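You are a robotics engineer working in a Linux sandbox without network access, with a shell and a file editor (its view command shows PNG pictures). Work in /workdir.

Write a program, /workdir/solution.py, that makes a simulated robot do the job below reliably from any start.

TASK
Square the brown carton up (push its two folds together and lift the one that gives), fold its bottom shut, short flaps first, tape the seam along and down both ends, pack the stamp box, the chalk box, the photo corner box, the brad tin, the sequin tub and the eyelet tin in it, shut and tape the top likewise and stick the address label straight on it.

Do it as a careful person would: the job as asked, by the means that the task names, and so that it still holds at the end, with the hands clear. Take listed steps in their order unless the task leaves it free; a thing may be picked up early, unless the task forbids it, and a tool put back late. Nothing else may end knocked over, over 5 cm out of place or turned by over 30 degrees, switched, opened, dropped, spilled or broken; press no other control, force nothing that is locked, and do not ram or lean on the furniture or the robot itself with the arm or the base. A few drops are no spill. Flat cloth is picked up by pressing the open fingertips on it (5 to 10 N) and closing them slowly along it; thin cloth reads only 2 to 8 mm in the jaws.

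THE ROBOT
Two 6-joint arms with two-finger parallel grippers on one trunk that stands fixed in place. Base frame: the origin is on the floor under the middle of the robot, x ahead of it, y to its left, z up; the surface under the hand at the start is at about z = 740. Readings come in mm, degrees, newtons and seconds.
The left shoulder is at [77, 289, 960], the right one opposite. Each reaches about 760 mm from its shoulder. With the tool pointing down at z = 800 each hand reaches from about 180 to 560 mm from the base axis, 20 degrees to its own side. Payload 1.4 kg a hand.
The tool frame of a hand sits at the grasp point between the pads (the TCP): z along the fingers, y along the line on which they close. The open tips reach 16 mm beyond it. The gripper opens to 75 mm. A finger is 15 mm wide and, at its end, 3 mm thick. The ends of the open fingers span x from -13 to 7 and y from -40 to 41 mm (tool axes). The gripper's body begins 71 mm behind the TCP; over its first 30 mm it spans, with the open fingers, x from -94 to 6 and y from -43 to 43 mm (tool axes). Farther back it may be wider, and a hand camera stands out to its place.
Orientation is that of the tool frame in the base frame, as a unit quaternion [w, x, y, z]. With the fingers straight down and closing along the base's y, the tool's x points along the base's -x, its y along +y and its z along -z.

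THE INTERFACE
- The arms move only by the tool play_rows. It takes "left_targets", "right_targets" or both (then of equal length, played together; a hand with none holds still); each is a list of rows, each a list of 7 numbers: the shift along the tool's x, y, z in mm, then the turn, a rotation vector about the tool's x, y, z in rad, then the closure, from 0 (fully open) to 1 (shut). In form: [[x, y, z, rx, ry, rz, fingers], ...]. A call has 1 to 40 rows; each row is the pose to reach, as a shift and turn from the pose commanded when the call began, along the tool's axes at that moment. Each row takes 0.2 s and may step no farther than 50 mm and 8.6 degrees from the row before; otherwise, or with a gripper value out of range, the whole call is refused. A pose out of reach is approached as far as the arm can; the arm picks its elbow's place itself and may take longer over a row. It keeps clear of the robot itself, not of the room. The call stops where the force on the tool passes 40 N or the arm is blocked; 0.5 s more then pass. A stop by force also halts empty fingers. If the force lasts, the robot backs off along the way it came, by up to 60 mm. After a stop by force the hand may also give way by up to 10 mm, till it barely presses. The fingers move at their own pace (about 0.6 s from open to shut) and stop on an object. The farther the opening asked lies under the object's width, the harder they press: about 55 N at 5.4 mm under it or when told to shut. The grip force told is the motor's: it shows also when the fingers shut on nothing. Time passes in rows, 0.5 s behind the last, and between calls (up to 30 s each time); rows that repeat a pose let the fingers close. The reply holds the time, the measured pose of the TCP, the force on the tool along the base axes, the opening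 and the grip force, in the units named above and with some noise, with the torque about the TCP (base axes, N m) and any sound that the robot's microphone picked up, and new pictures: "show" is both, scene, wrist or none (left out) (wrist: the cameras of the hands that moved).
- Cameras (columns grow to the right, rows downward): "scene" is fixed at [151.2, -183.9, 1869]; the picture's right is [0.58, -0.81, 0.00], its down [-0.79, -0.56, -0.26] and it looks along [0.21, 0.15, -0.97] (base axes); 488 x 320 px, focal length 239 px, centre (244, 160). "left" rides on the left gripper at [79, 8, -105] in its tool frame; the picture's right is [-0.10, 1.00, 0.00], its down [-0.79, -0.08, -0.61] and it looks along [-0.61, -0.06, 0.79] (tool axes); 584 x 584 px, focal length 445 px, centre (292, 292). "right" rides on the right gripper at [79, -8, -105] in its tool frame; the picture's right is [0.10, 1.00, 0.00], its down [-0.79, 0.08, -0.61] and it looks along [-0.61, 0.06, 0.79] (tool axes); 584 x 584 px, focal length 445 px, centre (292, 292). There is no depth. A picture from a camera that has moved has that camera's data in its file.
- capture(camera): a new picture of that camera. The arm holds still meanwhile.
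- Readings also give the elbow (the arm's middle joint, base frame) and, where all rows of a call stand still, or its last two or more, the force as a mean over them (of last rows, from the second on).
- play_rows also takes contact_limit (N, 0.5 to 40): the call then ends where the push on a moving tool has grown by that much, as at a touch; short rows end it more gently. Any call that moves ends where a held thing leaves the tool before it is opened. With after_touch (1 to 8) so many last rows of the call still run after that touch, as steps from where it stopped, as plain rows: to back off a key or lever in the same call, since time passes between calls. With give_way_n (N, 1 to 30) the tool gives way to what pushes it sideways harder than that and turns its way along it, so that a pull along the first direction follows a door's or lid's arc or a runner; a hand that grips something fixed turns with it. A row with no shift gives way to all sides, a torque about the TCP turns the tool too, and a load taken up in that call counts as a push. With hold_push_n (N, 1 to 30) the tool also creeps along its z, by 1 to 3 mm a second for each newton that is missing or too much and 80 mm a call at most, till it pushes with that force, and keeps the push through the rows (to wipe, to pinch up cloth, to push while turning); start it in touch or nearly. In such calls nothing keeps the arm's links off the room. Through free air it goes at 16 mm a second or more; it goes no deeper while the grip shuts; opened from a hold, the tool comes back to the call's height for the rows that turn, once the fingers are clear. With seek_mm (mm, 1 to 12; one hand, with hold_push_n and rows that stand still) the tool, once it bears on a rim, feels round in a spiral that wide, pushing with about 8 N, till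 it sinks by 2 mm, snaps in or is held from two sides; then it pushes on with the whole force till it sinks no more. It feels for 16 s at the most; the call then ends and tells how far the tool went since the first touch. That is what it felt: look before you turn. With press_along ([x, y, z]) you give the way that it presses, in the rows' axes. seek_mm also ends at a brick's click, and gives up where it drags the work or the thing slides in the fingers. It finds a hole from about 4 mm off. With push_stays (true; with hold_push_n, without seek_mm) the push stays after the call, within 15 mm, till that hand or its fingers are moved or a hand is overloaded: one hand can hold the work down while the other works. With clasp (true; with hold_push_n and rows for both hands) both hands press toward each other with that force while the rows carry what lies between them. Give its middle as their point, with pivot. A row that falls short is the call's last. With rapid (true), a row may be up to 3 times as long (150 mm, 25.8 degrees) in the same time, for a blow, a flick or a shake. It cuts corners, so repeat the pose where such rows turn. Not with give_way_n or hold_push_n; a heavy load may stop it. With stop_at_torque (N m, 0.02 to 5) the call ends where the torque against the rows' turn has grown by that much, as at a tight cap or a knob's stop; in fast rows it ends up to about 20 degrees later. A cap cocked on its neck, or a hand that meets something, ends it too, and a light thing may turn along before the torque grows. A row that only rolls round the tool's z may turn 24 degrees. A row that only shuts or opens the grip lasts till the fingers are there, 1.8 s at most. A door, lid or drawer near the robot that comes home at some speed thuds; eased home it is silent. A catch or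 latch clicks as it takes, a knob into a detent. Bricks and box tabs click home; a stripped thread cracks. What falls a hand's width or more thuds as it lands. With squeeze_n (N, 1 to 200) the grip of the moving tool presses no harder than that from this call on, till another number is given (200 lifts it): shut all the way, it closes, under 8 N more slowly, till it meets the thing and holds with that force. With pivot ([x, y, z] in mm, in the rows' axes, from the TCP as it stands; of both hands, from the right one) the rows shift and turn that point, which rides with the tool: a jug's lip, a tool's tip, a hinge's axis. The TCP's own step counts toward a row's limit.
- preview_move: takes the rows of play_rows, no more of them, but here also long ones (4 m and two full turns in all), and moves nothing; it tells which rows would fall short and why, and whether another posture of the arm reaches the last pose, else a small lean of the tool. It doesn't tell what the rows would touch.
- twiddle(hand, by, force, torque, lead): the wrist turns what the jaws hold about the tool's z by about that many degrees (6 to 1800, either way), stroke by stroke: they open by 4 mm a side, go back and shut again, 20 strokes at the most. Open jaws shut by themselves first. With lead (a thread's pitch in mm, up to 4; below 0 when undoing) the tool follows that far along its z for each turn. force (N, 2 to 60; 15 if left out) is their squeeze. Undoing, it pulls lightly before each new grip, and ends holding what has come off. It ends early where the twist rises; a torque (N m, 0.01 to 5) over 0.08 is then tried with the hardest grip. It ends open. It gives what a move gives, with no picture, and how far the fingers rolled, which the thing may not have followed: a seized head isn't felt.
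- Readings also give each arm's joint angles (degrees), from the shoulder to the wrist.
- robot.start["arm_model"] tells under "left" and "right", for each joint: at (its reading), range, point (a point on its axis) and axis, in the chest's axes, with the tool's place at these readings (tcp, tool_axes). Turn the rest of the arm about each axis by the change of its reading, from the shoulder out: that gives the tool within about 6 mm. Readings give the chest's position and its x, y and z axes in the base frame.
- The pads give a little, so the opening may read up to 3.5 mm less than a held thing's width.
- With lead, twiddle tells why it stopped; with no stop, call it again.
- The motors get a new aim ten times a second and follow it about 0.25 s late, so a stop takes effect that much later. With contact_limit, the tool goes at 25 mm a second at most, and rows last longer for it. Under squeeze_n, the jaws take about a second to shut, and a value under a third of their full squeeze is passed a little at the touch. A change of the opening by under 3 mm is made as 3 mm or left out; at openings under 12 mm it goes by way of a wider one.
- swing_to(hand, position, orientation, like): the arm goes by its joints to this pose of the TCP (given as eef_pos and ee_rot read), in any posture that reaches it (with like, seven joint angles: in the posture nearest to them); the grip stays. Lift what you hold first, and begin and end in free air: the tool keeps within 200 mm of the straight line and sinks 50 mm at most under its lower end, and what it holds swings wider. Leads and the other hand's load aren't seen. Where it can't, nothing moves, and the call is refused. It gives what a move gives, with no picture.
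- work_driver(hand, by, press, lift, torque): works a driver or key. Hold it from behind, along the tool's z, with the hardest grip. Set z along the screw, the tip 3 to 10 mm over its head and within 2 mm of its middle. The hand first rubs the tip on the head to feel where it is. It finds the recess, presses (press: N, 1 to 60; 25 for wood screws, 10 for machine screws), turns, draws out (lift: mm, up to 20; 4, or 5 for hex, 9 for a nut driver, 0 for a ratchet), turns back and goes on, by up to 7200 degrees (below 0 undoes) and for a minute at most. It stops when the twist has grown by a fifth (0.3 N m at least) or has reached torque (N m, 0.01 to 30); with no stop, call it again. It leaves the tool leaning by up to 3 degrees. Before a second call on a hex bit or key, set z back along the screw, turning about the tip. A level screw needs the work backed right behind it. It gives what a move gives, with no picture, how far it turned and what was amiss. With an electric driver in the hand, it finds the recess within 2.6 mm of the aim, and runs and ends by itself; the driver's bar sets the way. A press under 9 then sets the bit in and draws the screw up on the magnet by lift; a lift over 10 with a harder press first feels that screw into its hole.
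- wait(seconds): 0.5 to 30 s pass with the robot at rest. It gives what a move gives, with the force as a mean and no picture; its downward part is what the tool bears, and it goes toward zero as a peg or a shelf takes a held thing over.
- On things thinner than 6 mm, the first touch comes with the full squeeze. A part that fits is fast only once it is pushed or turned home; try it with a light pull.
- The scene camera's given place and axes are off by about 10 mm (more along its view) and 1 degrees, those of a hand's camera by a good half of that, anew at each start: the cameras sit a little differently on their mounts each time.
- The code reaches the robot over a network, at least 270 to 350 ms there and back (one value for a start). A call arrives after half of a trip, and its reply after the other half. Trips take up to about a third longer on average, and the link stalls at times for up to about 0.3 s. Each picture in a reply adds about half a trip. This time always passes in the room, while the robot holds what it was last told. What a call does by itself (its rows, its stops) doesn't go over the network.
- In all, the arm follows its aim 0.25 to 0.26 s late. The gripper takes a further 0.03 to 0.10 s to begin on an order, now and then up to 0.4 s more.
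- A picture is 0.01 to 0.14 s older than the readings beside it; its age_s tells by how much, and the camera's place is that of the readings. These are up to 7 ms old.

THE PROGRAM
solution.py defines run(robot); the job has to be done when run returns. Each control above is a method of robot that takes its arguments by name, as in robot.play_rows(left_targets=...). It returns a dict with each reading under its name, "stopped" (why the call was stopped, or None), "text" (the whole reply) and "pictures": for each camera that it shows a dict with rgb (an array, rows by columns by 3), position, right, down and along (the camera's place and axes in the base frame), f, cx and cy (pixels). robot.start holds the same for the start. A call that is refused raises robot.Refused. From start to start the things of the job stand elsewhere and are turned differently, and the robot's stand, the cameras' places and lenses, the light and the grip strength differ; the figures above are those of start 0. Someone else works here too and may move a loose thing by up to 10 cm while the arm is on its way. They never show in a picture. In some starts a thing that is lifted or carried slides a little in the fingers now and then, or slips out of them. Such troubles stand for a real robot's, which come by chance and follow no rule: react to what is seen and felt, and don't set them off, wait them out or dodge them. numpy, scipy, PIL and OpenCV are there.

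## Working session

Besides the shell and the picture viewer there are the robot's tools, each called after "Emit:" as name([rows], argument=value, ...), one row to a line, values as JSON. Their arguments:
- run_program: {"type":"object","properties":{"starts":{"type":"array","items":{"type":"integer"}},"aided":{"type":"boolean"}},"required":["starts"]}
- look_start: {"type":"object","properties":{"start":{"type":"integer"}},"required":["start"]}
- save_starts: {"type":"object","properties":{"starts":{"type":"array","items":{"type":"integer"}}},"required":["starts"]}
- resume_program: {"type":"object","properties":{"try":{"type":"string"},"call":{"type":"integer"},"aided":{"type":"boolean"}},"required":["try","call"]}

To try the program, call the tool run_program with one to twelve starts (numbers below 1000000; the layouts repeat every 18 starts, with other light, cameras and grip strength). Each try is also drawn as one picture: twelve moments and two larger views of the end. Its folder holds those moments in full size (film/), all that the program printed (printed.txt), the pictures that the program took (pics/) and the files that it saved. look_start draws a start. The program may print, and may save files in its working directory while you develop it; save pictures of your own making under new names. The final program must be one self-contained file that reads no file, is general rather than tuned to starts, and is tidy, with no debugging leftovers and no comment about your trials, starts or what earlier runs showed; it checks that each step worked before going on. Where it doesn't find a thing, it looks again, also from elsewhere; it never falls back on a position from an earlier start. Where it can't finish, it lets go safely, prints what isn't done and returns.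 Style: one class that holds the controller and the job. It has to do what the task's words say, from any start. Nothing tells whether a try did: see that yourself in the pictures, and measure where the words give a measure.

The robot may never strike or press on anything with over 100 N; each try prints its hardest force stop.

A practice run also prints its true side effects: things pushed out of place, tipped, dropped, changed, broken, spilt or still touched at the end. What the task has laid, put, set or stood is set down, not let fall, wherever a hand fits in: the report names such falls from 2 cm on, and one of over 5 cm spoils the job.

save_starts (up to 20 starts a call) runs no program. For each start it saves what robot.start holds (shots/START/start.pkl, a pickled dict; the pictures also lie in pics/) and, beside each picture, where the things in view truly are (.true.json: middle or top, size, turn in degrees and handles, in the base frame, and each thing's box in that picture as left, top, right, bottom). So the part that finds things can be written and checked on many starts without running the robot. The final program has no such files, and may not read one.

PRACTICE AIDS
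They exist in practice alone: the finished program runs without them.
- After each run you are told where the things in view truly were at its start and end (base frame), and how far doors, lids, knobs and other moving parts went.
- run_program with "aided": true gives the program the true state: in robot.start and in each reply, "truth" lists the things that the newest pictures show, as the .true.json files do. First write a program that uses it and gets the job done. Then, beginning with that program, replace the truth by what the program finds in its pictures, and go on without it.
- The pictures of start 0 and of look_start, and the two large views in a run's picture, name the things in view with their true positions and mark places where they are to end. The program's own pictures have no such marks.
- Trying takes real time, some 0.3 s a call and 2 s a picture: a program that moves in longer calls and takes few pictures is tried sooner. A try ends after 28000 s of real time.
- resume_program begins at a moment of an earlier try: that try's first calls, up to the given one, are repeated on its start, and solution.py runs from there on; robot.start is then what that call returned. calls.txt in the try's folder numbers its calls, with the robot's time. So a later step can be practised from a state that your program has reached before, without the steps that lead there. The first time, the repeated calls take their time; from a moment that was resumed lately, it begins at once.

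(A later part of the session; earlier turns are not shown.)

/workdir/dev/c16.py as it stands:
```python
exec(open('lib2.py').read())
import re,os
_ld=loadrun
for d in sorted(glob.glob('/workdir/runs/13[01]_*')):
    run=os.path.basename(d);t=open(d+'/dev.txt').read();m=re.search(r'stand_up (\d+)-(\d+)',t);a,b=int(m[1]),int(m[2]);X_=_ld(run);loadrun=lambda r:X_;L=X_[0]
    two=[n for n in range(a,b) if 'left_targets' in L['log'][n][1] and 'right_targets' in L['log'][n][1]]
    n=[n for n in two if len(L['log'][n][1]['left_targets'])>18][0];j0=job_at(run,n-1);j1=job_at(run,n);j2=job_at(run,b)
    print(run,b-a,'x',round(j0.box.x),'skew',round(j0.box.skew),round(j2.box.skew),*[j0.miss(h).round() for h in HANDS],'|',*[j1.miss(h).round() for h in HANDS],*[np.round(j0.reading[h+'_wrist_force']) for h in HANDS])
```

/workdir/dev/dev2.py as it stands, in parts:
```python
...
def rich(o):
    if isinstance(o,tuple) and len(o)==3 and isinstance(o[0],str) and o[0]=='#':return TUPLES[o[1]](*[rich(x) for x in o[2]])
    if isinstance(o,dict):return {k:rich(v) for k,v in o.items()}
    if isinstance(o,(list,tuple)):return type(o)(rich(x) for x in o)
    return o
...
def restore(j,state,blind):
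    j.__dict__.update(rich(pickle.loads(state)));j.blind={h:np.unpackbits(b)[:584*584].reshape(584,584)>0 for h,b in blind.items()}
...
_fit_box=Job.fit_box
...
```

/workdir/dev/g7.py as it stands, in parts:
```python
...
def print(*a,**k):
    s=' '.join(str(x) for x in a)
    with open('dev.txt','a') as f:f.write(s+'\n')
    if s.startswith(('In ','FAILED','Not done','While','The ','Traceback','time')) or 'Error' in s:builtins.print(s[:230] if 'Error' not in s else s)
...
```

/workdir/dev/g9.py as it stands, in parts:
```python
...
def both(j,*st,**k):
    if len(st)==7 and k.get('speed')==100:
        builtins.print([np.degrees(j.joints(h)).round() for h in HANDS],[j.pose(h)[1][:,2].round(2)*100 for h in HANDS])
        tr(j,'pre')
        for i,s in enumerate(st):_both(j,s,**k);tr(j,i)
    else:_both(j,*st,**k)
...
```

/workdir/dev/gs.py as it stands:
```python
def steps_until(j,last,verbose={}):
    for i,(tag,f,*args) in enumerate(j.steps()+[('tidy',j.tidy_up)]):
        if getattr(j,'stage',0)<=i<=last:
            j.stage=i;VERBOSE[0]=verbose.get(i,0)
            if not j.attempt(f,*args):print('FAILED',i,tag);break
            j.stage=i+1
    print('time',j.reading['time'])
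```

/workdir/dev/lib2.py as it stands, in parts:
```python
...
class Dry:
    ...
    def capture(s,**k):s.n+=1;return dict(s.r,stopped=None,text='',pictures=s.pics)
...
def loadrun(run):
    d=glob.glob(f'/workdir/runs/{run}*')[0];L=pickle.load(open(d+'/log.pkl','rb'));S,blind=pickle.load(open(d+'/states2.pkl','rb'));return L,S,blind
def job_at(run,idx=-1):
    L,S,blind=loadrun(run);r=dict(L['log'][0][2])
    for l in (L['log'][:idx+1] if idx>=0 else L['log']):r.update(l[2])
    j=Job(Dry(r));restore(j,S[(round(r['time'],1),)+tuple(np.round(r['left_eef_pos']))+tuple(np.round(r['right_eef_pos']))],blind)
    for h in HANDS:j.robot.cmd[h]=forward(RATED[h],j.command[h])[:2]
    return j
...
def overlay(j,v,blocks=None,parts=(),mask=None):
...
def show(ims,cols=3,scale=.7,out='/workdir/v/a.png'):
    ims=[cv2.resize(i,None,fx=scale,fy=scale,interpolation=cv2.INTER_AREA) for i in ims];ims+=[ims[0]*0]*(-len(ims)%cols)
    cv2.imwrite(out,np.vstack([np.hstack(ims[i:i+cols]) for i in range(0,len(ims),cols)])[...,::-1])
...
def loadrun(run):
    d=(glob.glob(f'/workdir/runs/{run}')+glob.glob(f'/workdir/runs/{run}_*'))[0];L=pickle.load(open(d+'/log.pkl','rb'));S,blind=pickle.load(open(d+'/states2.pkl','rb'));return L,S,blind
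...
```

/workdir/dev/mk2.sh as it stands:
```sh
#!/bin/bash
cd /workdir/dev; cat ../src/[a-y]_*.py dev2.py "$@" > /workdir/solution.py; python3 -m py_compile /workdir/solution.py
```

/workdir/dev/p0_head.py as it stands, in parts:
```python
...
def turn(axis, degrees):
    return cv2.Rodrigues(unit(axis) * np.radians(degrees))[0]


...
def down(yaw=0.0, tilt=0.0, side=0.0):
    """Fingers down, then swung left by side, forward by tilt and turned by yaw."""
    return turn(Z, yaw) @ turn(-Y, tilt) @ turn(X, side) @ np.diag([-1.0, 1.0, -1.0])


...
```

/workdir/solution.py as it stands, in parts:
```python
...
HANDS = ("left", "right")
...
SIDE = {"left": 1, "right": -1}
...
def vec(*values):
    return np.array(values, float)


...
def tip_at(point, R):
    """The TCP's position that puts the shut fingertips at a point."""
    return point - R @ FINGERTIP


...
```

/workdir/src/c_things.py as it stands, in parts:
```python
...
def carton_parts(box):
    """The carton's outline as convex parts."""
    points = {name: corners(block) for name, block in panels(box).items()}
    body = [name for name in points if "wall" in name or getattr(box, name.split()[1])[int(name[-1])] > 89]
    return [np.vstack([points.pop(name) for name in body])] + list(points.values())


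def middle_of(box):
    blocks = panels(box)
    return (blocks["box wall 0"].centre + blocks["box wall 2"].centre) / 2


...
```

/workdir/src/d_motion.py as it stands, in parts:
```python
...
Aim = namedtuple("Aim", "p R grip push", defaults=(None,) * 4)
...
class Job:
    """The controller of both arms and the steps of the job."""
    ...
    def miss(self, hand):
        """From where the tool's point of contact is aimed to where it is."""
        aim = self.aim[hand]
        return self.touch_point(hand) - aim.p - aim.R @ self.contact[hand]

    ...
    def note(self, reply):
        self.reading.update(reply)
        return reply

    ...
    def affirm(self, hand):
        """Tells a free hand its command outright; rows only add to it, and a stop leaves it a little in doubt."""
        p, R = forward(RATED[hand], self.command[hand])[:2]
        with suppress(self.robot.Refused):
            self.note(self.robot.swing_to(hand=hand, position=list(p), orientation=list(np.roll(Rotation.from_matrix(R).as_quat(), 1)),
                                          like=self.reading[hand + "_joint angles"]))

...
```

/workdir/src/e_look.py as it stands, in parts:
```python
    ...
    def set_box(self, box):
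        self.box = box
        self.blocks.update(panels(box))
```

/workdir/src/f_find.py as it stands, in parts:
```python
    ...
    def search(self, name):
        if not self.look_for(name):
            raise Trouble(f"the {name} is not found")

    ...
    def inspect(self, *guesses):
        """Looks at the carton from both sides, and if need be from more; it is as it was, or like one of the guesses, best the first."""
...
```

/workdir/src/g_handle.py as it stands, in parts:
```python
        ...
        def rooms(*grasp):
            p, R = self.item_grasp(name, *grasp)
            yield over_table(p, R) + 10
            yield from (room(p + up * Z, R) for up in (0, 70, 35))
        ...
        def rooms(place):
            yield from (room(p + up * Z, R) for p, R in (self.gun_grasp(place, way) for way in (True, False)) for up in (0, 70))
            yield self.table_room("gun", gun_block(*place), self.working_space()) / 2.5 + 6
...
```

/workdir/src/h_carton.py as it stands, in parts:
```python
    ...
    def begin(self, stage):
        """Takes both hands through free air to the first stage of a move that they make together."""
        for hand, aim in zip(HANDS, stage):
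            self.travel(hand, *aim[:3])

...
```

Emit:
resume_program(try="131_start69", call=99, aided=true)

```text
start 69: the program ran to its end; ended at 299 s after 29 calls; force stops 0; side effects: none; picture: runs/133_start69/film.png
truly, at the start (base frame, mm): brown carton middle [472.0, 37.0, 743.0], turned -79.0 degrees; stamp box middle [415.0, -396.0, 755.0], turned -94.0 degrees; brown carton inside top [429.0, 29.0, 825.0], turned -79.0 degrees; chalk box middle [637.0, -282.0, 751.0], turned 91.0 degrees; photo corner box middle [495.0, -282.0, 757.0], turned -118.0 degrees; brad tin middle [481.0, -530.0, 752.0], turned -146.0 degrees; sequin tub middle [560.0, -465.0, 759.0], turned -102.0 degrees; eyelet tin middle [629.0, 436.0, 755.0], turned -117.0 degrees; address label middle [685.0, -430.0, 815.0], turned -74.0 degrees; brown carton back bottom flap middle [412.0, -137.0, 753.0], turned to 0.0 degrees (shut 90.0, open 0.0); brown carton left bottom flap middle [381.0, 51.0, 750.0], turned to 0.0 degrees (shut 90.0, open 0.0); brown carton front bottom flap middle [383.0, 20.0, 743.0], turned to 0.0 degrees (shut 90.0, open 0.0); brown carton back wall middle [502.0, -120.0, 753.0], turned to 178.0 degrees (shut 90.0, open 0.0); brown carton left wall middle [467.0, 67.0, 750.0], turned to 2.0 degrees (shut 90.0, open 0.0); brown carton back top flap middle [592.0, -103.0, 753.0], turned to 0.0 degrees (shut 90.0, open 0.0); brown carton left top flap middle [553.0, 83.0, 750.0], turned to 0.0 degrees (shut 90.0, open 0.0)
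truly, at the end (base frame, mm): brown carton middle [380.0, 15.0, 873.0], turned -90.0 degrees; stamp box middle [415.0, -396.0, 755.0], turned -94.0 degrees; brown carton inside top [461.0, 15.0, 918.0], turned -90.0 degrees; photo corner box middle [495.0, -282.0, 757.0], turned -118.0 degrees; brad tin middle [481.0, -530.0, 752.0], turned -146.0 degrees; sequin tub middle [560.0, -465.0, 759.0], turned -102.0 degrees; eyelet tin middle [629.0, 436.0, 755.0], turned -117.0 degrees; brown carton front bottom flap middle [380.0, 15.0, 964.0], turned to 0.2 degrees (shut 90.0, open 0.0); brown carton left bottom flap middle [461.0, 126.0, 960.0], turned to 0.0 degrees (shut 90.0, open 0.0); brown carton right bottom flap middle [462.0, -98.0, 960.0], turned to -0.0 degrees (shut 90.0, open 0.0); brown carton left wall middle [461.0, 126.0, 873.0], turned to 89.2 degrees (shut 90.0, open 0.0); brown carton right wall middle [462.0, -98.0, 873.0], turned to 89.2 degrees (shut 90.0, open 0.0); brown carton back bottom flap middle [543.0, 13.0, 964.0], turned to 0.0 degrees (shut 90.0, open 0.0); brown carton back wall middle [543.0, 13.0, 873.0], turned to 90.8 degrees (shut 90.0, open 0.0); brown carton right top flap middle [462.0, -98.0, 786.0], turned to 0.1 degrees (shut 90.0, open 0.0); brown carton front top flap middle [380.0, 15.0, 782.0], turned to 1.0 degrees (shut 90.0, open 0.0)
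truly, parts that move: brown carton back bottom flap turns from 90 (shut) to 0 (open) degrees: 0 at the start, 0 to 0 on the way, 0 at the end; brown carton left bottom flap turns from 90 (shut) to 0 (open) degrees: 0 at the start, 0 to 0 on the way, 0 at the end; brown carton front bottom flap turns from 90 (shut) to 0 (open) degrees: 0 at the start, 0 to 0.2 on the way, 0.2 at the end; brown carton back wall turns from 90 (shut) to 0 (open) degrees: 178 at the start, 89.5 to 178 on the way, 90.8 at the end; brown carton left wall turns from 90 (shut) to 0 (open) degrees: 2 at the start, 2 to 90.5 on the way, 89.2 at the end; brown carton back top flap turns from 90 (shut) to 0 (open) degrees: 0 at the start, 0 to 0 on the way, 0 at the end; brown carton left top flap turns from 90 (shut) to 0 (open) degrees: 0 at the start, 0 to 1.2 on the way, 1.2 at the end; brown carton right bottom flap turns from 90 (shut) to 0 (open) degrees: -0 at the start, -0 to -0 on the way, -0 at the end
start [('carto', [469, 16, 743], -1, -92, 0), ('left ', [473, 126, 825], 88, 0, None), ('right', [466, -97, 825], 88, 0, None), ('back ', [469, 13, 907], 92, 0, None)] [ 351 132 1053]e[-3 2 -3] [ 337 -132 1034]e[ 1 -1 2]
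[array([-13.,  28.,  63., -76., -25.,  -9.]), array([ 21.,  29.,  63., -77.,  15.,   9.])] [array([ 73., -62., -28.]), array([ 77.,  59., -24.])]
pre [('carto', [470, 15, 743], -1, -92, 0), ('left ', [473, 126, 825], 90, 0, None), ('right', [467, -97, 825], 90, 0, None), ('back ', [470, 14, 907], 90, 0, None)] [447 126 829]e[ 3 -2 5] [441 -96 839]e[2 6 7]
0 [('carto', [470, 14, 743], -1, -92, 0), ('left ', [473, 126, 825], 90, 0, None), ('right', [467, -98, 825], 90, 0, None), ('back ', [470, 14, 907], 90, 0, None)] [449 125 855]e[ 5 -4 6] [442 -96 861]e[3 5 4]
1 [('carto', [437, 13, 770], -1, -91, 12), ('left ', [455, 125, 849], 90, 0, None), ('right', [453, -98, 851], 90, 0, None), ('back ', [470, 14, 930], 90, 0, None)] [439 124 888]e[ 3 -4 1] [437 -97 896]e[3 5 2]
2 [('carto', [404, 13, 799], -1, -91, 25), ('left ', [440, 125, 873], 90, 0, None), ('right', [438, -99, 874], 90, 0, None), ('back ', [473, 14, 948], 90, 0, None)] [431 124 914]e[ 3 -3 -2] [432 -97 923]e[1 6 0]
3 [('carto', [374, 13, 829], -1, -90, 38), ('left ', [424, 125, 894], 90, 0, None), ('right', [425, -99, 893], 90, 0, None), ('back ', [476, 14, 958], 90, 0, None)] [425 124 936]e[ 1 -3 1] [429 -98 941]e[1 5 0]
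4 [('carto', [349, 12, 851], -1, -90, 52), ('left ', [413, 125, 902], 90, 0, None), ('right', [414, -99, 901], 90, 0, None), ('back ', [478, 14, 952], 90, 0, None)] [422 124 941]e[ 2 -3 -1] [428 -98 946]e[ 1 5 -1]
5 [('carto', [337, 12, 864], -1, -90, 65), ('left ', [411, 125, 899], 90, 0, None), ('right', [412, -99, 897], 90, 0, None), ('back ', [486, 14, 933], 90, 0, None)] [427 124 935]e[ 2 -3 -3] [435 -98 936]e[ 2 5 -4]
6 [('carto', [341, 13, 862], -1, -90, 73), ('left ', [419, 125, 886], 90, 0, None), ('right', [420, -99, 886], 90, 0, None), ('back ', [497, 14, 909], 90, 0, None)] [438 123 914]e[ 6 -4 5] [446 -98 914]e[6 5 5]
```

```bash
cd /workdir/dev; cat > g10.py <<'E'
def tr(j):
    j.note(j.robot.capture(camera='scene'));T=j.robot.T
    g=lambda n:T[n] if n in T and T[n]['n']==j.robot.n else None
    return [ (n[:1],round(g(n)['centre'][2]),round(g(n).get('now',-1))) for n in('left wall','right wall') if g(n)]
def experiment(j):
    for h in HANDS:j.affirm(h)
    box=j.box
    def aim(hand,roll,lean,up,out,push=0.0):
        R,side=turn(Z,box.yaw+90),SIDE[hand];axes=R@turn(Y,roll-90)@turn(X,-lean*side)@down()
        point=middle_of(box)+turn(Z,box.yaw)@box.tipped@(vec(0,3,25)-4*side*Y)+side*(116+out)*R[:,1]+up*Z
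        return Aim(tip_at(point,axes),axes,1.0,-side*push*R[:,1])
    for roll,lean,sq in((17,36,8.5),(17,36,12),(17,48,8.5),(40,36,8.5),(17,36,6)):
        st=lambda *a:[aim(h,roll,lean,*a) for h in HANDS]
        try:
            j.begin(st(0,25));j.both(st(0,6),speed=100,rest=2,exact=True);j.both(st(0,-1,sq),speed=40)
            o=[]
            for up in(0,10,25,0):
                j.both(st(up,-1,sq),speed=100,rest=2);o.append((tr(j),[j.miss(h).round().astype(int).tolist() for h in HANDS],[np.round(j.reading[h+'_wrist_force']).astype(int).tolist() for h in HANDS]))
            j.both(st(0,0,2),st(0,6),speed=20);j.both(st(0,25),speed=100)
            builtins.print(roll,lean,sq);[builtins.print('  ',str(x).replace(',','').replace("'",'')) for x in o]
        except Trouble as t:builtins.print(roll,lean,sq,t)
E
./mk2.sh gs.py g7.py g10.py
```

```text
(no output)
```

Emit:
resume_program(try="131_start69", call=99, aided=true)

```text
start 69: the program ran to its end; ended at 352 s after 72 calls; force stops 0; side effects: none; picture: runs/134_start69/film.png
truly, at the start (base frame, mm): brown carton middle [472.0, 37.0, 743.0], turned -79.0 degrees; stamp box middle [415.0, -396.0, 755.0], turned -94.0 degrees; brown carton inside top [429.0, 29.0, 825.0], turned -79.0 degrees; chalk box middle [637.0, -282.0, 751.0], turned 91.0 degrees; photo corner box middle [495.0, -282.0, 757.0], turned -118.0 degrees; brad tin middle [481.0, -530.0, 752.0], turned -146.0 degrees; sequin tub middle [560.0, -465.0, 759.0], turned -102.0 degrees; eyelet tin middle [629.0, 436.0, 755.0], turned -117.0 degrees; address label middle [685.0, -430.0, 815.0], turned -74.0 degrees; brown carton back bottom flap middle [412.0, -137.0, 753.0], turned to 0.0 degrees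 (shut 90.0, open 0.0); brown carton left bottom flap middle [381.0, 51.0, 750.0], turned to 0.0 degrees (shut 90.0, open 0.0); brown carton front bottom flap middle [383.0, 20.0, 743.0], turned to 0.0 degrees (shut 90.0, open 0.0); brown carton back wall middle [502.0, -120.0, 753.0], turned to 178.0 degrees (shut 90.0, open 0.0); brown carton left wall middle [467.0, 67.0, 750.0], turned to 2.0 degrees (shut 90.0, open 0.0); brown carton back top flap middle [592.0, -103.0, 753.0], turned to 0.0 degrees (shut 90.0, open 0.0); brown carton left top flap middle [553.0, 83.0, 750.0], turned to 0.0 degrees (shut 90.0, open 0.0)
truly, at the end (base frame, mm): brown carton middle [488.0, 10.0, 743.0], turned -93.0 degrees; stamp box middle [415.0, -396.0, 755.0], turned -94.0 degrees; chalk box middle [637.0, -282.0, 751.0], turned 91.0 degrees; photo corner box middle [495.0, -282.0, 757.0], turned -118.0 degrees; brad tin middle [481.0, -530.0, 752.0], turned -146.0 degrees; sequin tub middle [560.0, -465.0, 759.0], turned -102.0 degrees; eyelet tin middle [629.0, 436.0, 755.0], turned -117.0 degrees; address label middle [685.0, -430.0, 815.0], turned -74.0 degrees; brown carton left bottom flap middle [407.0, 128.0, 825.0], turned to 1.2 degrees (shut 90.0, open 0.0); brown carton right bottom flap middle [394.0, -95.0, 825.0], turned to 0.0 degrees (shut 90.0, open 0.0); brown carton right wall middle [481.0, -100.0, 825.0], turned to 91.0 degrees (shut 90.0, open 0.0); brown carton left wall middle [494.0, 123.0, 825.0], turned to 91.0 degrees (shut 90.0, open 0.0); brown carton right top flap middle [568.0, -105.0, 825.0], turned to -0.0 degrees (shut 90.0, open 0.0); brown carton left top flap middle [582.0, 117.0, 825.0], turned to 1.1 degrees (shut 90.0, open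 0.0); brown carton back bottom flap middle [397.0, 19.0, 908.0], turned to -0.9 degrees (shut 90.0, open 0.0); brown carton front bottom flap middle [396.0, 16.0, 743.0], turned to 0.2 degrees (shut 90.0, open 0.0)
truly, parts that move: brown carton back bottom flap turns from 90 (shut) to 0 (open) degrees: 0 at the start, -0.9 to 0 on the way, -0.9 at the end; brown carton left bottom flap turns from 90 (shut) to 0 (open) degrees: 0 at the start, 0 to 5.5 on the way, 1.2 at the end; brown carton front bottom flap turns from 90 (shut) to 0 (open) degrees: 0 at the start, 0 to 0.2 on the way, 0.2 at the end; brown carton back wall turns from 90 (shut) to 0 (open) degrees: 178 at the start, 45 to 178 on the way, 89 at the end; brown carton left wall turns from 90 (shut) to 0 (open) degrees: 2 at the start, 2 to 135 on the way, 91 at the end; brown carton back top flap turns from 90 (shut) to 0 (open) degrees: 0 at the start, 0 to 0 on the way, 0 at the end; brown carton left top flap turns from 90 (shut) to 0 (open) degrees: 0 at the start, 0 to 1.2 on the way, 1.1 at the end; brown carton right bottom flap turns from 90 (shut) to 0 (open) degrees: -0 at the start, -0 to -0 on the way, 0 at the end
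17 36 8.5
   ([(l 825 90) (r 825 90)] [[5 -3 4] [3 6 8]] [[-4 10 6] [-4 -11 4]])
   ([(l 825 90) (r 825 90)] [[4 -3 3] [4 6 6]] [[3 8 -8] [2 -8 -8]])
   ([(l 825 91) (r 825 91)] [[3 -3 2] [4 6 7]] [[5 7 -7] [2 -6 -6]])
   ([(l 825 91) (r 825 91)] [[1 -3 -2] [2 5 4]] [[-3 10 6] [-3 -10 5]])
17 36 12
   ([(l 825 90) (r 825 90)] [[3 -5 9] [2 5 6]] [[-1 13 0] [-3 -13 -3]])
   ([(l 831 94) (r 825 94)] [[3 -5 7] [4 6 10]] [[4 11 -8] [1 -10 -6]])
   ([(l 853 122) (r 820 122)] [[-4 -14 12] [3 17 26]] [[3 7 -8] [0 -8 -1]])
   ([(l 832 135) (r 809 135)] [[-16 -21 1] [11 22 42]] [[-5 11 6] [-2 -9 8]])
17 48 8.5
   ([(l 822 105) (r 823 105)] [[-4 -3 0] [-5 5 2]] [[-3 10 7] [-5 -10 6]])
   ([(l 823 106) (r 823 106)] [[-11 -5 -8] [-1 7 11]] [[3 7 -8] [3 -6 -4]])
   ([(l 838 118) (r 819 118)] [[-14 -9 -8] [-7 12 8]] [[3 4 -8] [4 -4 -6]])
   ([(l 815 120) (r 815 120)] [[-14 -9 -9] [0 13 21]] [[-4 8 6] [-4 -8 8]])
40 36 8.5
   ([(l 824 100) (r 824 100)] [[0 -4 6] [-2 4 4]] [[-4 10 4] [-6 -12 4]])
   ([(l 826 93) (r 826 93)] [[-2 -4 0] [-5 5 -3]] [[0 8 -7] [-1 -9 -7]])
   ([(l 836 93) (r 837 93)] [[-2 -4 0] [-5 5 -3]] [[-1 7 -7] [-1 -9 -6]])
   ([(l 825 93) (r 825 93)] [[-2 -4 4] [-5 4 2]] [[1 8 6] [0 -9 6]])
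17 36 6
   ([(l 825 91) (r 825 91)] [[3 -2 2] [0 5 4]] [[-2 7 6] [-3 -9 6]])
   ([(l 825 91) (r 825 91)] [[4 -2 1] [1 5 2]] [[4 6 -8] [1 -6 -6]])
   ([(l 825 91) (r 825 91)] [[2 -2 0] [1 5 2]] [[3 4 -7] [2 -4 -7]])
   ([(l 825 92) (r 825 92)] [[0 -2 -6] [-1 5 0]] [[-4 7 7] [-5 -7 6]])
```

```bash
cd /workdir/dev; export OMP_NUM_THREADS=1; cat > g10.py <<'E'
def tr(j):
    j.note(j.robot.capture(camera='scene'));T=j.robot.T
    g=lambda n:T[n] if n in T and T[n]['n']==j.robot.n else None
    return [round(g(n)['centre'][2]-825) for n in('left wall','right wall') if g(n)]+[round(g('left wall')['now'])]
def experiment(j):
    for h in HANDS:j.affirm(h)
    def aim(hand,roll,lean,grip,up,out,push=0.0):
        box=j.box;R,side=turn(Z,box.yaw+90),SIDE[hand];axes=R@turn(Y,roll-90)@turn(X,-lean*side)@down()
        point=middle_of(box)+turn(Z,box.yaw)@box.tipped@(vec(0,3,25)-4*side*Y)+side*(116+out)*R[:,1]+up*Z
        return Aim(tip_at(point,axes),axes,grip,-side*push*R[:,1])
    for roll,lean,sq in((40,36,8.5),(55,36,8.5),(28,36,8.5),(28,25,8.5),(28,55,8.5),(40,65,8.5),(17,36,8.5)):
        st=lambda *a:[aim(h,roll,lean,1.0,*a) for h in HANDS]
        try:
            j.begin(st(0,25));j.both(st(0,6),speed=100,rest=2,exact=True);j.both(st(0,-1,sq),speed=40)
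            o=[]
            for up in(0,25,25,0):
                j.both(st(up,-1,sq),speed=100,rest=2);o.append((tr(j),[round(j.miss(h)[2]+up) for h in HANDS]))
            j.both(st(0,0,2),st(0,6),speed=20);j.both(st(0,25),speed=100)
            builtins.print(roll,lean,sq,str(o).replace(',',''));j.inspect()
        except Trouble as t:builtins.print(roll,lean,sq,t)
E
./mk2.sh gs.py g7.py g10.py; cat >> c16.py <<'E'
    print('      roll',[round(np.degrees(np.arctan2(-j0.aim[h].R[2,2],j0.aim[h].R[0,2]))) for h in HANDS],end='')
E
python3 c16.py | cut -c1-48 | tr '\n' ';'
```

```text
130_start36 14 x 402 skew 89 91 [ 3. -4.  3.] [4;      roll [26, 24]130_start38 14 x 403 skew 88 ;      roll [30, 32]130_start39 14 x 399 skew 89 ;      roll [26, 27]130_start40 14 x 408 skew 89 ;      roll [31, 28]130_start41 14 x 416 skew 88 ;      roll [29, 24]130_start42 14 x 403 skew 88 ;      roll [28, 31]130_start43 14 x 416 skew 89 ;      roll [28, 28]130_start44 14 x 428 skew 88 ;      roll [29, 24]130_start49 14 x 400 skew 90 ;      roll [29, 33]130_start52 14 x 408 skew 88 ;      roll [28, 28]130_start53 14 x 415 skew 88 ;      roll [29, 27]131_start54 14 x 412 skew 89 ;      roll [26, 24]131_start55 14 x 401 skew 89 ;      roll [29, 30]131_start56 14 x 395 skew 88 ;      roll [29, 33]131_start57 14 x 407 skew 89 ;      roll [25, 28]131_start63 14 x 413 skew 89 ;      roll [26, 30]131_start64 14 x 406 skew 89 ;      roll [29, 27]131_start65 14 x 404 skew 89 ;      roll [29, 30]131_start66 14 x 416 skew 89 ;      roll [29, 30]131_start67 14 x 400 skew 89 ;      roll [29, 33]131_start68 14 x 459 skew 89 ;      roll [23, 21]131_start69 290 x 467 skew 88;      roll [22, 19]131_start71 14 x 405 skew 89 ;      roll [29, 27];
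```

Emit:
resume_program(try="131_start69", call=99, aided=true)

```text
start 69: the program ran to its end; ended at 521 s after 128 calls; force stops 0; side effects: none; picture: runs/135_start69/film.png
truly, at the start (base frame, mm): brown carton middle [472.0, 37.0, 743.0], turned -79.0 degrees; stamp box middle [415.0, -396.0, 755.0], turned -94.0 degrees; brown carton inside top [429.0, 29.0, 825.0], turned -79.0 degrees; chalk box middle [637.0, -282.0, 751.0], turned 91.0 degrees; photo corner box middle [495.0, -282.0, 757.0], turned -118.0 degrees; brad tin middle [481.0, -530.0, 752.0], turned -146.0 degrees; sequin tub middle [560.0, -465.0, 759.0], turned -102.0 degrees; eyelet tin middle [629.0, 436.0, 755.0], turned -117.0 degrees; address label middle [685.0, -430.0, 815.0], turned -74.0 degrees; brown carton back bottom flap middle [412.0, -137.0, 753.0], turned to 0.0 degrees (shut 90.0, open 0.0); brown carton left bottom flap middle [381.0, 51.0, 750.0], turned to 0.0 degrees (shut 90.0, open 0.0); brown carton front bottom flap middle [383.0, 20.0, 743.0], turned to 0.0 degrees (shut 90.0, open 0.0); brown carton back wall middle [502.0, -120.0, 753.0], turned to 178.0 degrees (shut 90.0, open 0.0); brown carton left wall middle [467.0, 67.0, 750.0], turned to 2.0 degrees (shut 90.0, open 0.0); brown carton back top flap middle [592.0, -103.0, 753.0], turned to 0.0 degrees (shut 90.0, open 0.0); brown carton left top flap middle [553.0, 83.0, 750.0], turned to 0.0 degrees (shut 90.0, open 0.0)
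truly, at the end (base frame, mm): brown carton middle [464.0, -27.0, 743.0], turned -94.0 degrees; stamp box middle [415.0, -396.0, 755.0], turned -94.0 degrees; brad tin middle [481.0, -530.0, 752.0], turned -146.0 degrees; sequin tub middle [560.0, -465.0, 759.0], turned -102.0 degrees; eyelet tin middle [629.0, 436.0, 755.0], turned -117.0 degrees; address label middle [685.0, -430.0, 815.0], turned -74.0 degrees; brown carton back bottom flap middle [373.0, -25.0, 907.0], turned to 0.0 degrees (shut 90.0, open 0.0); brown carton back wall middle [464.0, -31.0, 907.0], turned to 91.5 degrees (shut 90.0, open 0.0); brown carton left bottom flap middle [385.0, 89.0, 825.0], turned to 0.0 degrees (shut 90.0, open 0.0); brown carton right bottom flap middle [369.0, -135.0, 825.0], turned to -0.0 degrees (shut 90.0, open 0.0); brown carton right wall middle [456.0, -141.0, 825.0], turned to 88.5 degrees (shut 90.0, open 0.0); brown carton left wall middle [472.0, 83.0, 825.0], turned to 88.5 degrees (shut 90.0, open 0.0); brown carton back top flap middle [555.0, -37.0, 907.0], turned to 0.0 degrees (shut 90.0, open 0.0); brown carton right top flap middle [544.0, -146.0, 825.0], turned to 0.1 degrees (shut 90.0, open 0.0); brown carton left top flap middle [559.0, 76.0, 825.0], turned to 1.1 degrees (shut 90.0, open 0.0); brown carton front bottom flap middle [373.0, -21.0, 743.0], turned to 0.2 degrees (shut 90.0, open 0.0)
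truly, parts that move: brown carton back bottom flap turns from 90 (shut) to 0 (open) degrees: 0 at the start, 0 to 0 on the way, 0 at the end; brown carton left bottom flap turns from 90 (shut) to 0 (open) degrees: 0 at the start, 0 to 0 on the way, 0 at the end; brown carton front bottom flap turns from 90 (shut) to 0 (open) degrees: 0 at the start, 0 to 0.2 on the way, 0.2 at the end; brown carton back wall turns from 90 (shut) to 0 (open) degrees: 178 at the start, 78.7 to 178 on the way, 91.5 at the end; brown carton left wall turns from 90 (shut) to 0 (open) degrees: 2 at the start, 2 to 101.3 on the way, 88.5 at the end; brown carton back top flap turns from 90 (shut) to 0 (open) degrees: 0 at the start, 0 to 0 on the way, 0 at the end; brown carton left top flap turns from 90 (shut) to 0 (open) degrees: 0 at the start, 0 to 1.2 on the way, 1.1 at the end; brown carton right bottom flap turns from 90 (shut) to 0 (open) degrees: -0 at the start, -0 to -0 on the way, -0 at the end
40 36 8.5 [([0 0 90] [5 9]) ([18 14 93] [27 27]) ([18 14 93] [27 27]) ([0 0 93] [3 5])]
55 36 8.5 [([0 0 90] [5 6]) ([18 17 92] [27 27]) ([18 17 92] [27 27]) ([0 0 92] [4 4])]
28 36 8.5 [([0 0 90] [8 6]) ([16 14 91] [28 24]) ([15 13 91] [28 23]) ([0 0 91] [6 3])]
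28 25 8.5 [([0 0 89] [9 6]) ([12 15 89] [25 24]) ([12 14 89] [25 23]) ([0 0 90] [6 4])]
28 55 8.5 [([0 0 90] [9 5]) ([24 0 101] [35 30]) ([25 0 101] [35 30]) ([0 -1 100] [6 8])]
40 65 8.5 [([0 0 88] [5 0]) ([0 0 88] [30 26]) ([0 0 88] [30 26]) ([0 0 88] [1 -1])]
17 36 8.5 [([0 0 89] [8 5]) ([0 0 90] [30 33]) ([0 0 90] [29 32]) ([0 0 90] [4 5])]
```

```bash
cd /workdir/dev; cat > g10.py <<'E'
def tr(j):
    j.note(j.robot.capture(camera='scene'));T=j.robot.T
    return [round(T[n]['centre'][2]-825) for n in('left wall','right wall')]
def fix(j):
    tr(j);T=j.robot.T;a,b=(vec(*T[n]['centre']) for n in('left wall','right wall'));c=(a+b)/2;d=b-a
    j.set_box(j.box._replace(x=c[0],y=c[1],yaw=np.degrees(np.arctan2(d[1],d[0])),skew=T['left wall']['now']))
def experiment(j):
    for h in HANDS:j.affirm(h)
    def aim(hand,roll,lean,grip,up,out,push=0.0):
        box=j.box;R,side=turn(Z,box.yaw+90),SIDE[hand];axes=R@turn(Y,roll-90)@turn(X,-lean*side)@down()
        point=middle_of(box)+turn(Z,box.yaw)@box.tipped@(vec(0,3,25)-1*side*Y)+side*(116+out)*R[:,1]+up*Z
        return Aim(tip_at(point,axes),axes,grip,-side*push*R[:,1])
    for roll in(20,30,45):
      line=[]
      for lean in(27,31,36,41,47,56):
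        st=lambda *a:[aim(h,roll,lean,1.0,*a) for h in HANDS]
        try:
            if lean==27:j.begin(st(0,25))
            else:j.both(st(0,25),speed=100)
            j.both(st(0,6),speed=100,rest=2,exact=True);j.both(st(0,-1,8.5),speed=40);m=[j.miss(h)[2] for h in HANDS]
            j.both(st(18,-1,8.5),speed=100,rest=2);line.append((lean,tr(j),[round(j.miss(h)[2]+18-k) for h,k in zip(HANDS,m)],[round(j.miss(h)[1]) for h in HANDS]))
            j.both(st(0,-1,8.5),speed=60);j.both(st(0,0,2),st(0,6),speed=20);j.both(st(0,25),speed=100);fix(j)
        except (Trouble,KeyError) as t:line.append((lean,str(t)[:30]))
      builtins.print(roll,str(line).replace(',',''),vec(*j.box[:3],j.box.skew))
E
./mk2.sh gs.py g7.py g10.py
```

```text
(no output)
```

Emit:
resume_program(try="131_start69", call=99, aided=true)

```text
start 69: the program ran to its end; ended at 483 s after 167 calls; force stops 0; side effects: none; picture: runs/136_start69/film.png
truly, at the start (base frame, mm): brown carton middle [472.0, 37.0, 743.0], turned -79.0 degrees; stamp box middle [415.0, -396.0, 755.0], turned -94.0 degrees; brown carton inside top [429.0, 29.0, 825.0], turned -79.0 degrees; chalk box middle [637.0, -282.0, 751.0], turned 91.0 degrees; photo corner box middle [495.0, -282.0, 757.0], turned -118.0 degrees; brad tin middle [481.0, -530.0, 752.0], turned -146.0 degrees; sequin tub middle [560.0, -465.0, 759.0], turned -102.0 degrees; eyelet tin middle [629.0, 436.0, 755.0], turned -117.0 degrees; address label middle [685.0, -430.0, 815.0], turned -74.0 degrees; brown carton back bottom flap middle [412.0, -137.0, 753.0], turned to 0.0 degrees (shut 90.0, open 0.0); brown carton left bottom flap middle [381.0, 51.0, 750.0], turned to 0.0 degrees (shut 90.0, open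 0.0); brown carton front bottom flap middle [383.0, 20.0, 743.0], turned to 0.0 degrees (shut 90.0, open 0.0); brown carton back wall middle [502.0, -120.0, 753.0], turned to 178.0 degrees (shut 90.0, open 0.0); brown carton left wall middle [467.0, 67.0, 750.0], turned to 2.0 degrees (shut 90.0, open 0.0); brown carton back top flap middle [592.0, -103.0, 753.0], turned to 0.0 degrees (shut 90.0, open 0.0); brown carton left top flap middle [553.0, 83.0, 750.0], turned to 0.0 degrees (shut 90.0, open 0.0)
truly, at the end (base frame, mm): brown carton middle [476.0, 1.0, 743.0], turned -86.0 degrees; stamp box middle [415.0, -396.0, 755.0], turned -94.0 degrees; chalk box middle [637.0, -282.0, 751.0], turned 91.0 degrees; photo corner box middle [495.0, -282.0, 757.0], turned -118.0 degrees; brad tin middle [481.0, -530.0, 752.0], turned -146.0 degrees; sequin tub middle [560.0, -465.0, 759.0], turned -102.0 degrees; eyelet tin middle [629.0, 436.0, 755.0], turned -117.0 degrees; address label middle [685.0, -430.0, 815.0], turned -74.0 degrees; brown carton left wall middle [469.0, 110.0, 825.0], turned to 88.0 degrees (shut 90.0, open 0.0); brown carton right wall middle [483.0, -113.0, 825.0], turned to 88.0 degrees (shut 90.0, open 0.0); brown carton right bottom flap middle [396.0, -119.0, 825.0], turned to -0.0 degrees (shut 90.0, open 0.0); brown carton left bottom flap middle [382.0, 104.0, 825.0], turned to 0.0 degrees (shut 90.0, open 0.0); brown carton left top flap middle [557.0, 114.0, 825.0], turned to 1.1 degrees (shut 90.0, open 0.0); brown carton right top flap middle [570.0, -108.0, 825.0], turned to -0.0 degrees (shut 90.0, open 0.0); brown carton back wall middle [476.0, -4.0, 907.0], turned to 92.0 degrees (shut 90.0, open 0.0); brown carton back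 bottom flap middle [385.0, -10.0, 907.0], turned to 0.0 degrees (shut 90.0, open 0.0)
truly, parts that move: brown carton back bottom flap turns from 90 (shut) to 0 (open) degrees: 0 at the start, 0 to 0 on the way, 0 at the end; brown carton left bottom flap turns from 90 (shut) to 0 (open) degrees: 0 at the start, 0 to 0 on the way, 0 at the end; brown carton front bottom flap turns from 90 (shut) to 0 (open) degrees: 0 at the start, 0 to 0.2 on the way, 0.2 at the end; brown carton back wall turns from 90 (shut) to 0 (open) degrees: 178 at the start, 89.9 to 178 on the way, 92 at the end; brown carton left wall turns from 90 (shut) to 0 (open) degrees: 2 at the start, 2 to 90.1 on the way, 88 at the end; brown carton back top flap turns from 90 (shut) to 0 (open) degrees: 0 at the start, 0 to 0 on the way, 0 at the end; brown carton left top flap turns from 90 (shut) to 0 (open) degrees: 0 at the start, 0 to 1.2 on the way, 1.1 at the end; brown carton right bottom flap turns from 90 (shut) to 0 (open) degrees: -0 at the start, -0 to -0 on the way, -0 at the end
20 [(27 [12 12] [16 14] [-4 5]) (31 [0 19] [18 18] [-5 5]) (36 [0 15] [21 15] [-6 4]) (41 [0 0] [19 18] [-5 4]) (47 [0 13] [18 18] [-5 3]) (56 [0 0] [16 17] [-3 5])] [474.5   8.  -89.2  88.5]
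30 [(27 [10 13] [12 15] [-4 4]) (31 [8 10] [12 13] [-5 4]) (36 [8 10] [12 12] [-4 4]) (41 [11 11] [15 15] [-4 3]) (47 [11 12] [15 15] [-4 4]) (56 [0 0] [19 17] [-5 3])] [475.    0.  -88.   88.5]
45 [(27 [11 10] [14 13] [-5 4]) (31 [10 13] [13 16] [-4 4]) (36 [11 12] [14 16] [-4 4]) (41 [10 12] [13 15] [-4 4]) (47 [12 15] [15 18] [-4 4]) (56 [0 0] [22 19] [-4 3])] [476.   -1.5 -86.4  88. ]
```

```bash
cd /workdir/dev; export OMP_NUM_THREADS=1; cat > c17.py <<'E'
exec(open('lib2.py').read())
import re,os
_ld=loadrun;_ro=roomiest
class Stop(Exception):pass
def roomiest(options,rooms,enough=30):
    if enough==60:print('    ',' '.join(f"{r}:{min(rooms(r)):.0f}" for r in range(16,62,5)),'->',_ro(options,rooms,enough)[0])
    return _ro(options,rooms,enough)
def stop(*a):raise Stop
Job.begin=stop
for run in('131_start69','131_start68','131_start64','131_start56'):
    t=open(f'/workdir/runs/{run}/dev.txt').read();X_=_ld(run);loadrun=lambda r:X_;L=X_[0]
    for step in('stand_up','turn_upright'):
        m=re.search(step+r' (\d+)-(\d+)',t);a,b=int(m[1]),int(m[2])
        for n in([a] if step=='stand_up' else [a,[n for n in range(a,b) if L['log'][n][0]=='capture' and L['log'][n+1][0]=='play_rows'][0]+1]):
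            j=job_at(run,n);print(run,step,vec(*j.box[:3]))
            try:getattr(j,step)()
            except Stop:pass
E
python3 c17.py
```

```text
131_start69 stand_up [466.7  13.  -91.1]
     16:0 21:26 26:18 31:-15 36:-41 41:-77 46:-105 51:-115 56:-125 61:-135 -> 22
     16:13 21:32 26:7 31:-33 36:-78 41:-92 46:-103 51:-114 56:-124 61:-135 -> 19
131_start69 turn_upright [453.4  38.4  30.9]
     16:16 21:32 26:37 31:32 36:8 41:-28 46:-63 51:-96 56:-107 61:-118 -> 28
     16:53 21:64 26:50 31:26 36:-10 41:-43 46:-84 51:-95 56:-106 61:-117 -> 22
131_start69 turn_upright [429.5  14.1   1.2]
     16:21 21:43 26:52 31:50 36:24 41:-15 46:-67 51:-78 56:-90 61:-101 -> 28
     16:38 21:56 26:58 31:42 36:16 41:-35 46:-66 51:-77 56:-89 61:-101 -> 22
131_start68 stand_up [458.5   7.1 -93. ]
     16:10 21:26 26:11 31:-23 36:-52 41:-98 46:-108 51:-118 56:-128 61:-139 -> 22
     16:-24 21:22 26:25 31:-10 36:-39 41:-86 46:-96 51:-107 56:-118 61:-128 -> 22
131_start68 turn_upright [454.6  43.1  30.6]
     16:16 21:33 26:41 31:25 36:1 41:-38 46:-85 51:-99 56:-110 61:-121 -> 25
     16:53 21:62 26:67 31:44 36:21 41:-15 46:-48 51:-87 56:-98 61:-110 -> 22
131_start68 turn_upright [430.   11.8   0.2]
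     16:29 21:50 26:60 31:43 36:16 41:-28 46:-71 51:-82 56:-93 61:-105 -> 28
     16:19 21:51 26:59 31:59 36:36 41:7 46:-55 51:-70 56:-82 61:-93 -> 28
131_start64 stand_up [406.2   7.9 -92.2]
     16:-43 21:6 26:24 31:19 36:-10 41:-30 46:-50 51:-72 56:-96 61:-137 -> 28
     16:-46 21:2 26:20 31:15 36:-16 41:-38 46:-63 51:-94 56:-127 61:-137 -> 28
131_start64 turn_upright [408.3  14.6  27.3]
     16:5 21:7 26:4 31:3 36:2 41:2 46:-15 51:-37 56:-60 61:-87 -> 19
     16:5 21:7 26:4 31:3 36:2 41:2 46:3 51:5 56:8 61:14 -> 85
     16:25 21:42 26:51 31:55 36:54 41:54 46:56 51:58 56:64 61:71 -> 55
131_start64 turn_upright [387.8   7.4   2.3]
     16:15 21:26 26:35 31:43 36:34 41:14 46:-17 51:-38 56:-61 61:-87 -> 31
     16:23 21:41 26:49 31:55 36:34 41:13 46:-18 51:-42 56:-69 61:-109 -> 31
131_start56 stand_up [395.5   4.9 -93.5]
     16:-45 21:2 26:21 31:16 36:-13 41:-32 46:-53 51:-75 56:-99 61:-138 -> 28
     16:-85 21:-31 26:3 31:12 36:17 41:-12 46:-32 51:-54 56:-77 61:-106 -> 34
131_start56 turn_upright [400.8  13.5  28.5]
     16:4 21:-2 26:-5 31:-7 36:-8 41:-7 46:-19 51:-40 56:-63 61:-90 -> 16
     16:4 21:-2 26:-5 31:-7 36:-8 41:-7 46:-7 51:-5 56:-2 61:5 -> 88
     16:21 21:31 26:40 31:50 36:54 41:54 46:56 51:58 56:64 61:71 -> 55
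131_start56 turn_upright [390.9   9.2   1.9]
     16:16 21:28 26:37 31:47 36:31 41:11 46:-19 51:-40 56:-64 61:-90 -> 31
     16:15 21:30 26:40 31:50 36:56 41:37 46:17 51:-13 56:-34 61:-57 -> 34
```

```bash
cd /workdir/dev; export OMP_NUM_THREADS=1; cat sub.py; cat > c18.py <<'E'
exec(open('lib2.py').read())
run='131_start69';L,S,blind=loadrun(run)
for ns in((388,389),(404,405),(418,419)):
    V=[(rich(v),st) for n,v,st,T in L['views'] if n in ns];j=Job(Dry(dict(L['log'][0][2])));restore(j,V[-1][1],blind);vs=[v for v,_ in V]
    print(vec(*j.box[:3]))
    for w in(0,1):b,q=_fit_box(j,vs,j.box,w);print('  ',w,vec(*b[:3],b.skew),round(q,3))
    if ns[0]==388:show([overlay(j,v,{},carton_parts(_fit_box(j,vs,j.box,0)[0]),['card','tape']) for v in vs],2,.75)
E
python3 c18.py; grep -h -o 'q0\.[0-9]* err' ../runs/13[01]_*/dev.txt | sort | uniq -c | tr '\n' ' '; grep -v '^    [0-9]' ../runs/131_start68/dev.txt | grep -v 'heard: rip' | sed -n '/fold_long_flaps/,$p' | cut -c1-170 | grep -v -e '^pack' -e '^  inside' | head -60
```

```text
def sub(f,a,b,n=1):
    f='/workdir/src/'+f;s=open(f).read();assert s.count(a)==n,(f,a,s.count(a));open(f,'w').write(s.replace(a,b))
def between(f,a,b,new):
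    f='/workdir/src/'+f;s=open(f).read();i=s.index(a);k=s.index(b,i) if b else len(s);open(f,'w').write(s[:i]+new+s[k:])
[432.8  12.  -90. ]
   0 [354.6 -19.4 -98.3  93.3] 0.939
   1 [ 381.   -20.5 -121.1   96.7] 0.983
[354.6 -19.4 -98.3]
   0 [369.8 -30.  -87.2  82.2] 0.901
   1 [ 396.   -29.3 -115.6   91. ] 0.941
[369.8 -30.  -87.2]
   0 [389.4 -36.2 -94.   81. ] 0.919
   1 [ 407.3  -36.6 -111.3   87.4] 0.961
      2 q0.90 err       2 q0.91 err       8 q0.92 err       3 q0.93 err      17 q0.94 err      18 q0.95 err      47 q0.96 err     121 q0.97 err     238 q0.98 err     199 q0.99 err fold_long_flaps 223-270
  [281] box [456.  37.  29.  89.] [90. 90. 90. 90.] q0.99 err[-0.3 -0.5 -1. ] -1.0 W89/91 B93/91/90/90 T-/-/-/-
  held [11.6  1.1  0.4] [15.  43.6 49.8] place [445.   42.5  32.7]
  gun -131 handle [-3.1  0.7 -3.9] middle [-3.  -0.1 -4.8] tilt 91
  boxoff -131 [0.5 0.3 1. ] 1.0
In tape_seam, a move was stopped (stopped in row 5 (left hand): the arm was blocked (arm near the other arm); the commanded pose is now the measured one).
  TEXT 308 heard: snap
  [316] box [455.  42.  30.  89.] [90. 90. 90. 90.] q0.99 err[-1.6  3.  -1. ] -0.1 W89/91 B93/91/90/90 T1/0/0/1
  taped False
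  [329] box [458.  39.  29.  89.] [90. 90. 90. 90.] q0.99 err[ 0.3 -0.  -1. ] -0.2 W89/91 B93/91/90/90 T-/-/0/2
  held [13.2  4.2 -0.1] [15.  46.2 59.7] place [445.   42.5  32.7]
  gun -131 handle [-2.8  0.  -3.7] middle [-2.9 -0.2 -5.1] tilt 91
  boxoff -131 [-0.3  0.2  1. ] 0.2
  gun -80 handle [-5.5 -2.1 -4.4] middle [-5.4 -2.9 -6.8] tilt 90
  boxoff -80 [-1.9  1.1  1. ] 0.2
  gun 80 handle [-4.7  2.7  1. ] middle [-4.6  2.8  0. ] tilt 91
  boxoff 80 [-1.9  1.1  1. ] 0.2
In tape_seam, the left hand cannot reach [ 701.  169. 1076.].
  TEXT 369 heard: snap
  [377] box [457.  40.  28.  90.] [87. 53. 87. 53.] q0.98 err[-0.7 -0.1 -1. ] -0.6 W89/91 B93/91/90/90 T1/0/0/1
In tape_seam, there is no room for taping.
  [388] box [456.  41.  29.  89.] [90. 90. 90. 90.] q0.99 err[-1.7  1.6 -1. ] 0.4 W-/91 B93/91/90/90 T-/0/0/-
  [392] box [458.  39.  29.  90.] [87. 53. 87. 53.] q0.98 err[-1.7 -1.2 -1. ] 0.5 W89/91 B93/91/90/90 T-/0/-/-
  [401] box [458.  40.  28.  90.] [90. 90. 90. 90.] q0.99 err[-0.3 -0.1 -1. ] -1.4 W89/91 B93/91/90/90 T-/-/-/-
  held [16.3  0.2 -0.4] [15.  44.8 49.1] place [445.   42.5  32.7]
  gun -131 handle [-3.1  0.4 -4. ] middle [-3.5 -1.1 -4.6] tilt 90
  boxoff -131 [ 0.3 -0.   1. ] 1.4
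  gun -80 handle [-5.8 -2.3 -4.3] middle [-5.5 -2.6 -6.1] tilt 90
  boxoff -80 [-2.4 -0.   1. ] 1.4
  gun 80 handle [-4.9  2.7  1.5] middle [-4.9  3.   0. ] tilt 90
  boxoff 80 [-2.4 -0.   1. ] 1.4
In tape_seam, the left hand cannot reach [ 699.  165. 1073.].
  TEXT 442 heard: snap
  [450] box [448.  39.  30.  88.] [90. 90. 90. 90.] q0.99 err[-1.3  1.7 -1. ] 0.3 W89/91 B93/91/90/90 T1/0/0/1
  taped False
  [463] box [449.  37.  28.  89.] [90. 90. 90. 90.] q0.98 err[-0.7  0.6 -1. ] -1.0 W89/91 B93/91/90/90 T-/-/-/2
  held [12.9  3.4 -0.2] [15.  50.8 59.8] place [445.   42.5  32.7]
  gun -131 handle [-3.   0.9 -4.3] middle [-2.4 -0.9 -5.5] tilt 91
  boxoff -131 [ 0.3 -0.9  1. ] 1.0
  gun -80 handle [-5.4 -2.  -4. ] middle [-5.9 -2.6 -6.6] tilt 90
  boxoff -80 [-2.9 -0.9  1. ] 1.0
  gun 80 handle [-4.1  2.8  0.9] middle [-4.6  2.9 -0.2] tilt 90
  boxoff 80 [-3.8 -0.4  1. ] 1.0
In tape_seam, the left hand cannot reach [ 700.  161. 1067.].
  TEXT 505 heard: snap
  [513] box [445.  33.  28.  90.] [90. 90. 90. 90.] q0.98 err[ 0.5 -1.1 -1. ] -1.6 W89/91 B93/91/90/90 T1/0/1/1
  taped False
  [526] box [447.  32.  28.  89.] [90. 90. 90. 90.] q0.98 err[ 0.5 -1.2 -1. ] -0.5 W89/91 B93/91/90/90 T-/-/-/-
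  held [13.9  1.1  0. ] [15.  49.  55.8] place [445.   42.5  32.7]
  gun -131 handle [-2.9  0.1 -3.6] middle [-3.  -0.7 -5.1] tilt 91
  boxoff -131 [0.1 1.3 1. ] 0.5
  gun -80 handle [-4.5 -1.2 -3.6] middle [-4.5 -2.4 -6.1] tilt 90
  boxoff -80 [-2.6  1.3  1. ] 0.5
  gun 80 handle [-3.8  2.5  1. ] middle [-3.5  2.9 -0.2] tilt 90
  boxoff 80 [-2.6  1.3  1. ] 0.5
  TEXT 571 heard: snap
  [582] box [455.  43.  31.  89.] [90. 90. 90. 90.] q0.99 err[-1.2  0.3 -1. ] 0.6 W89/91 B93/90/90/90 T1/0/1/1
  taped True
tape_seam 270-586
  [600] box [430.  12.   0.  88.] [90. 90. 90. 90.] q0.96 err[-1.3  1.7 -0. ] 89.2 W-/91 B92/90/90/90 T1/0/0/0
```

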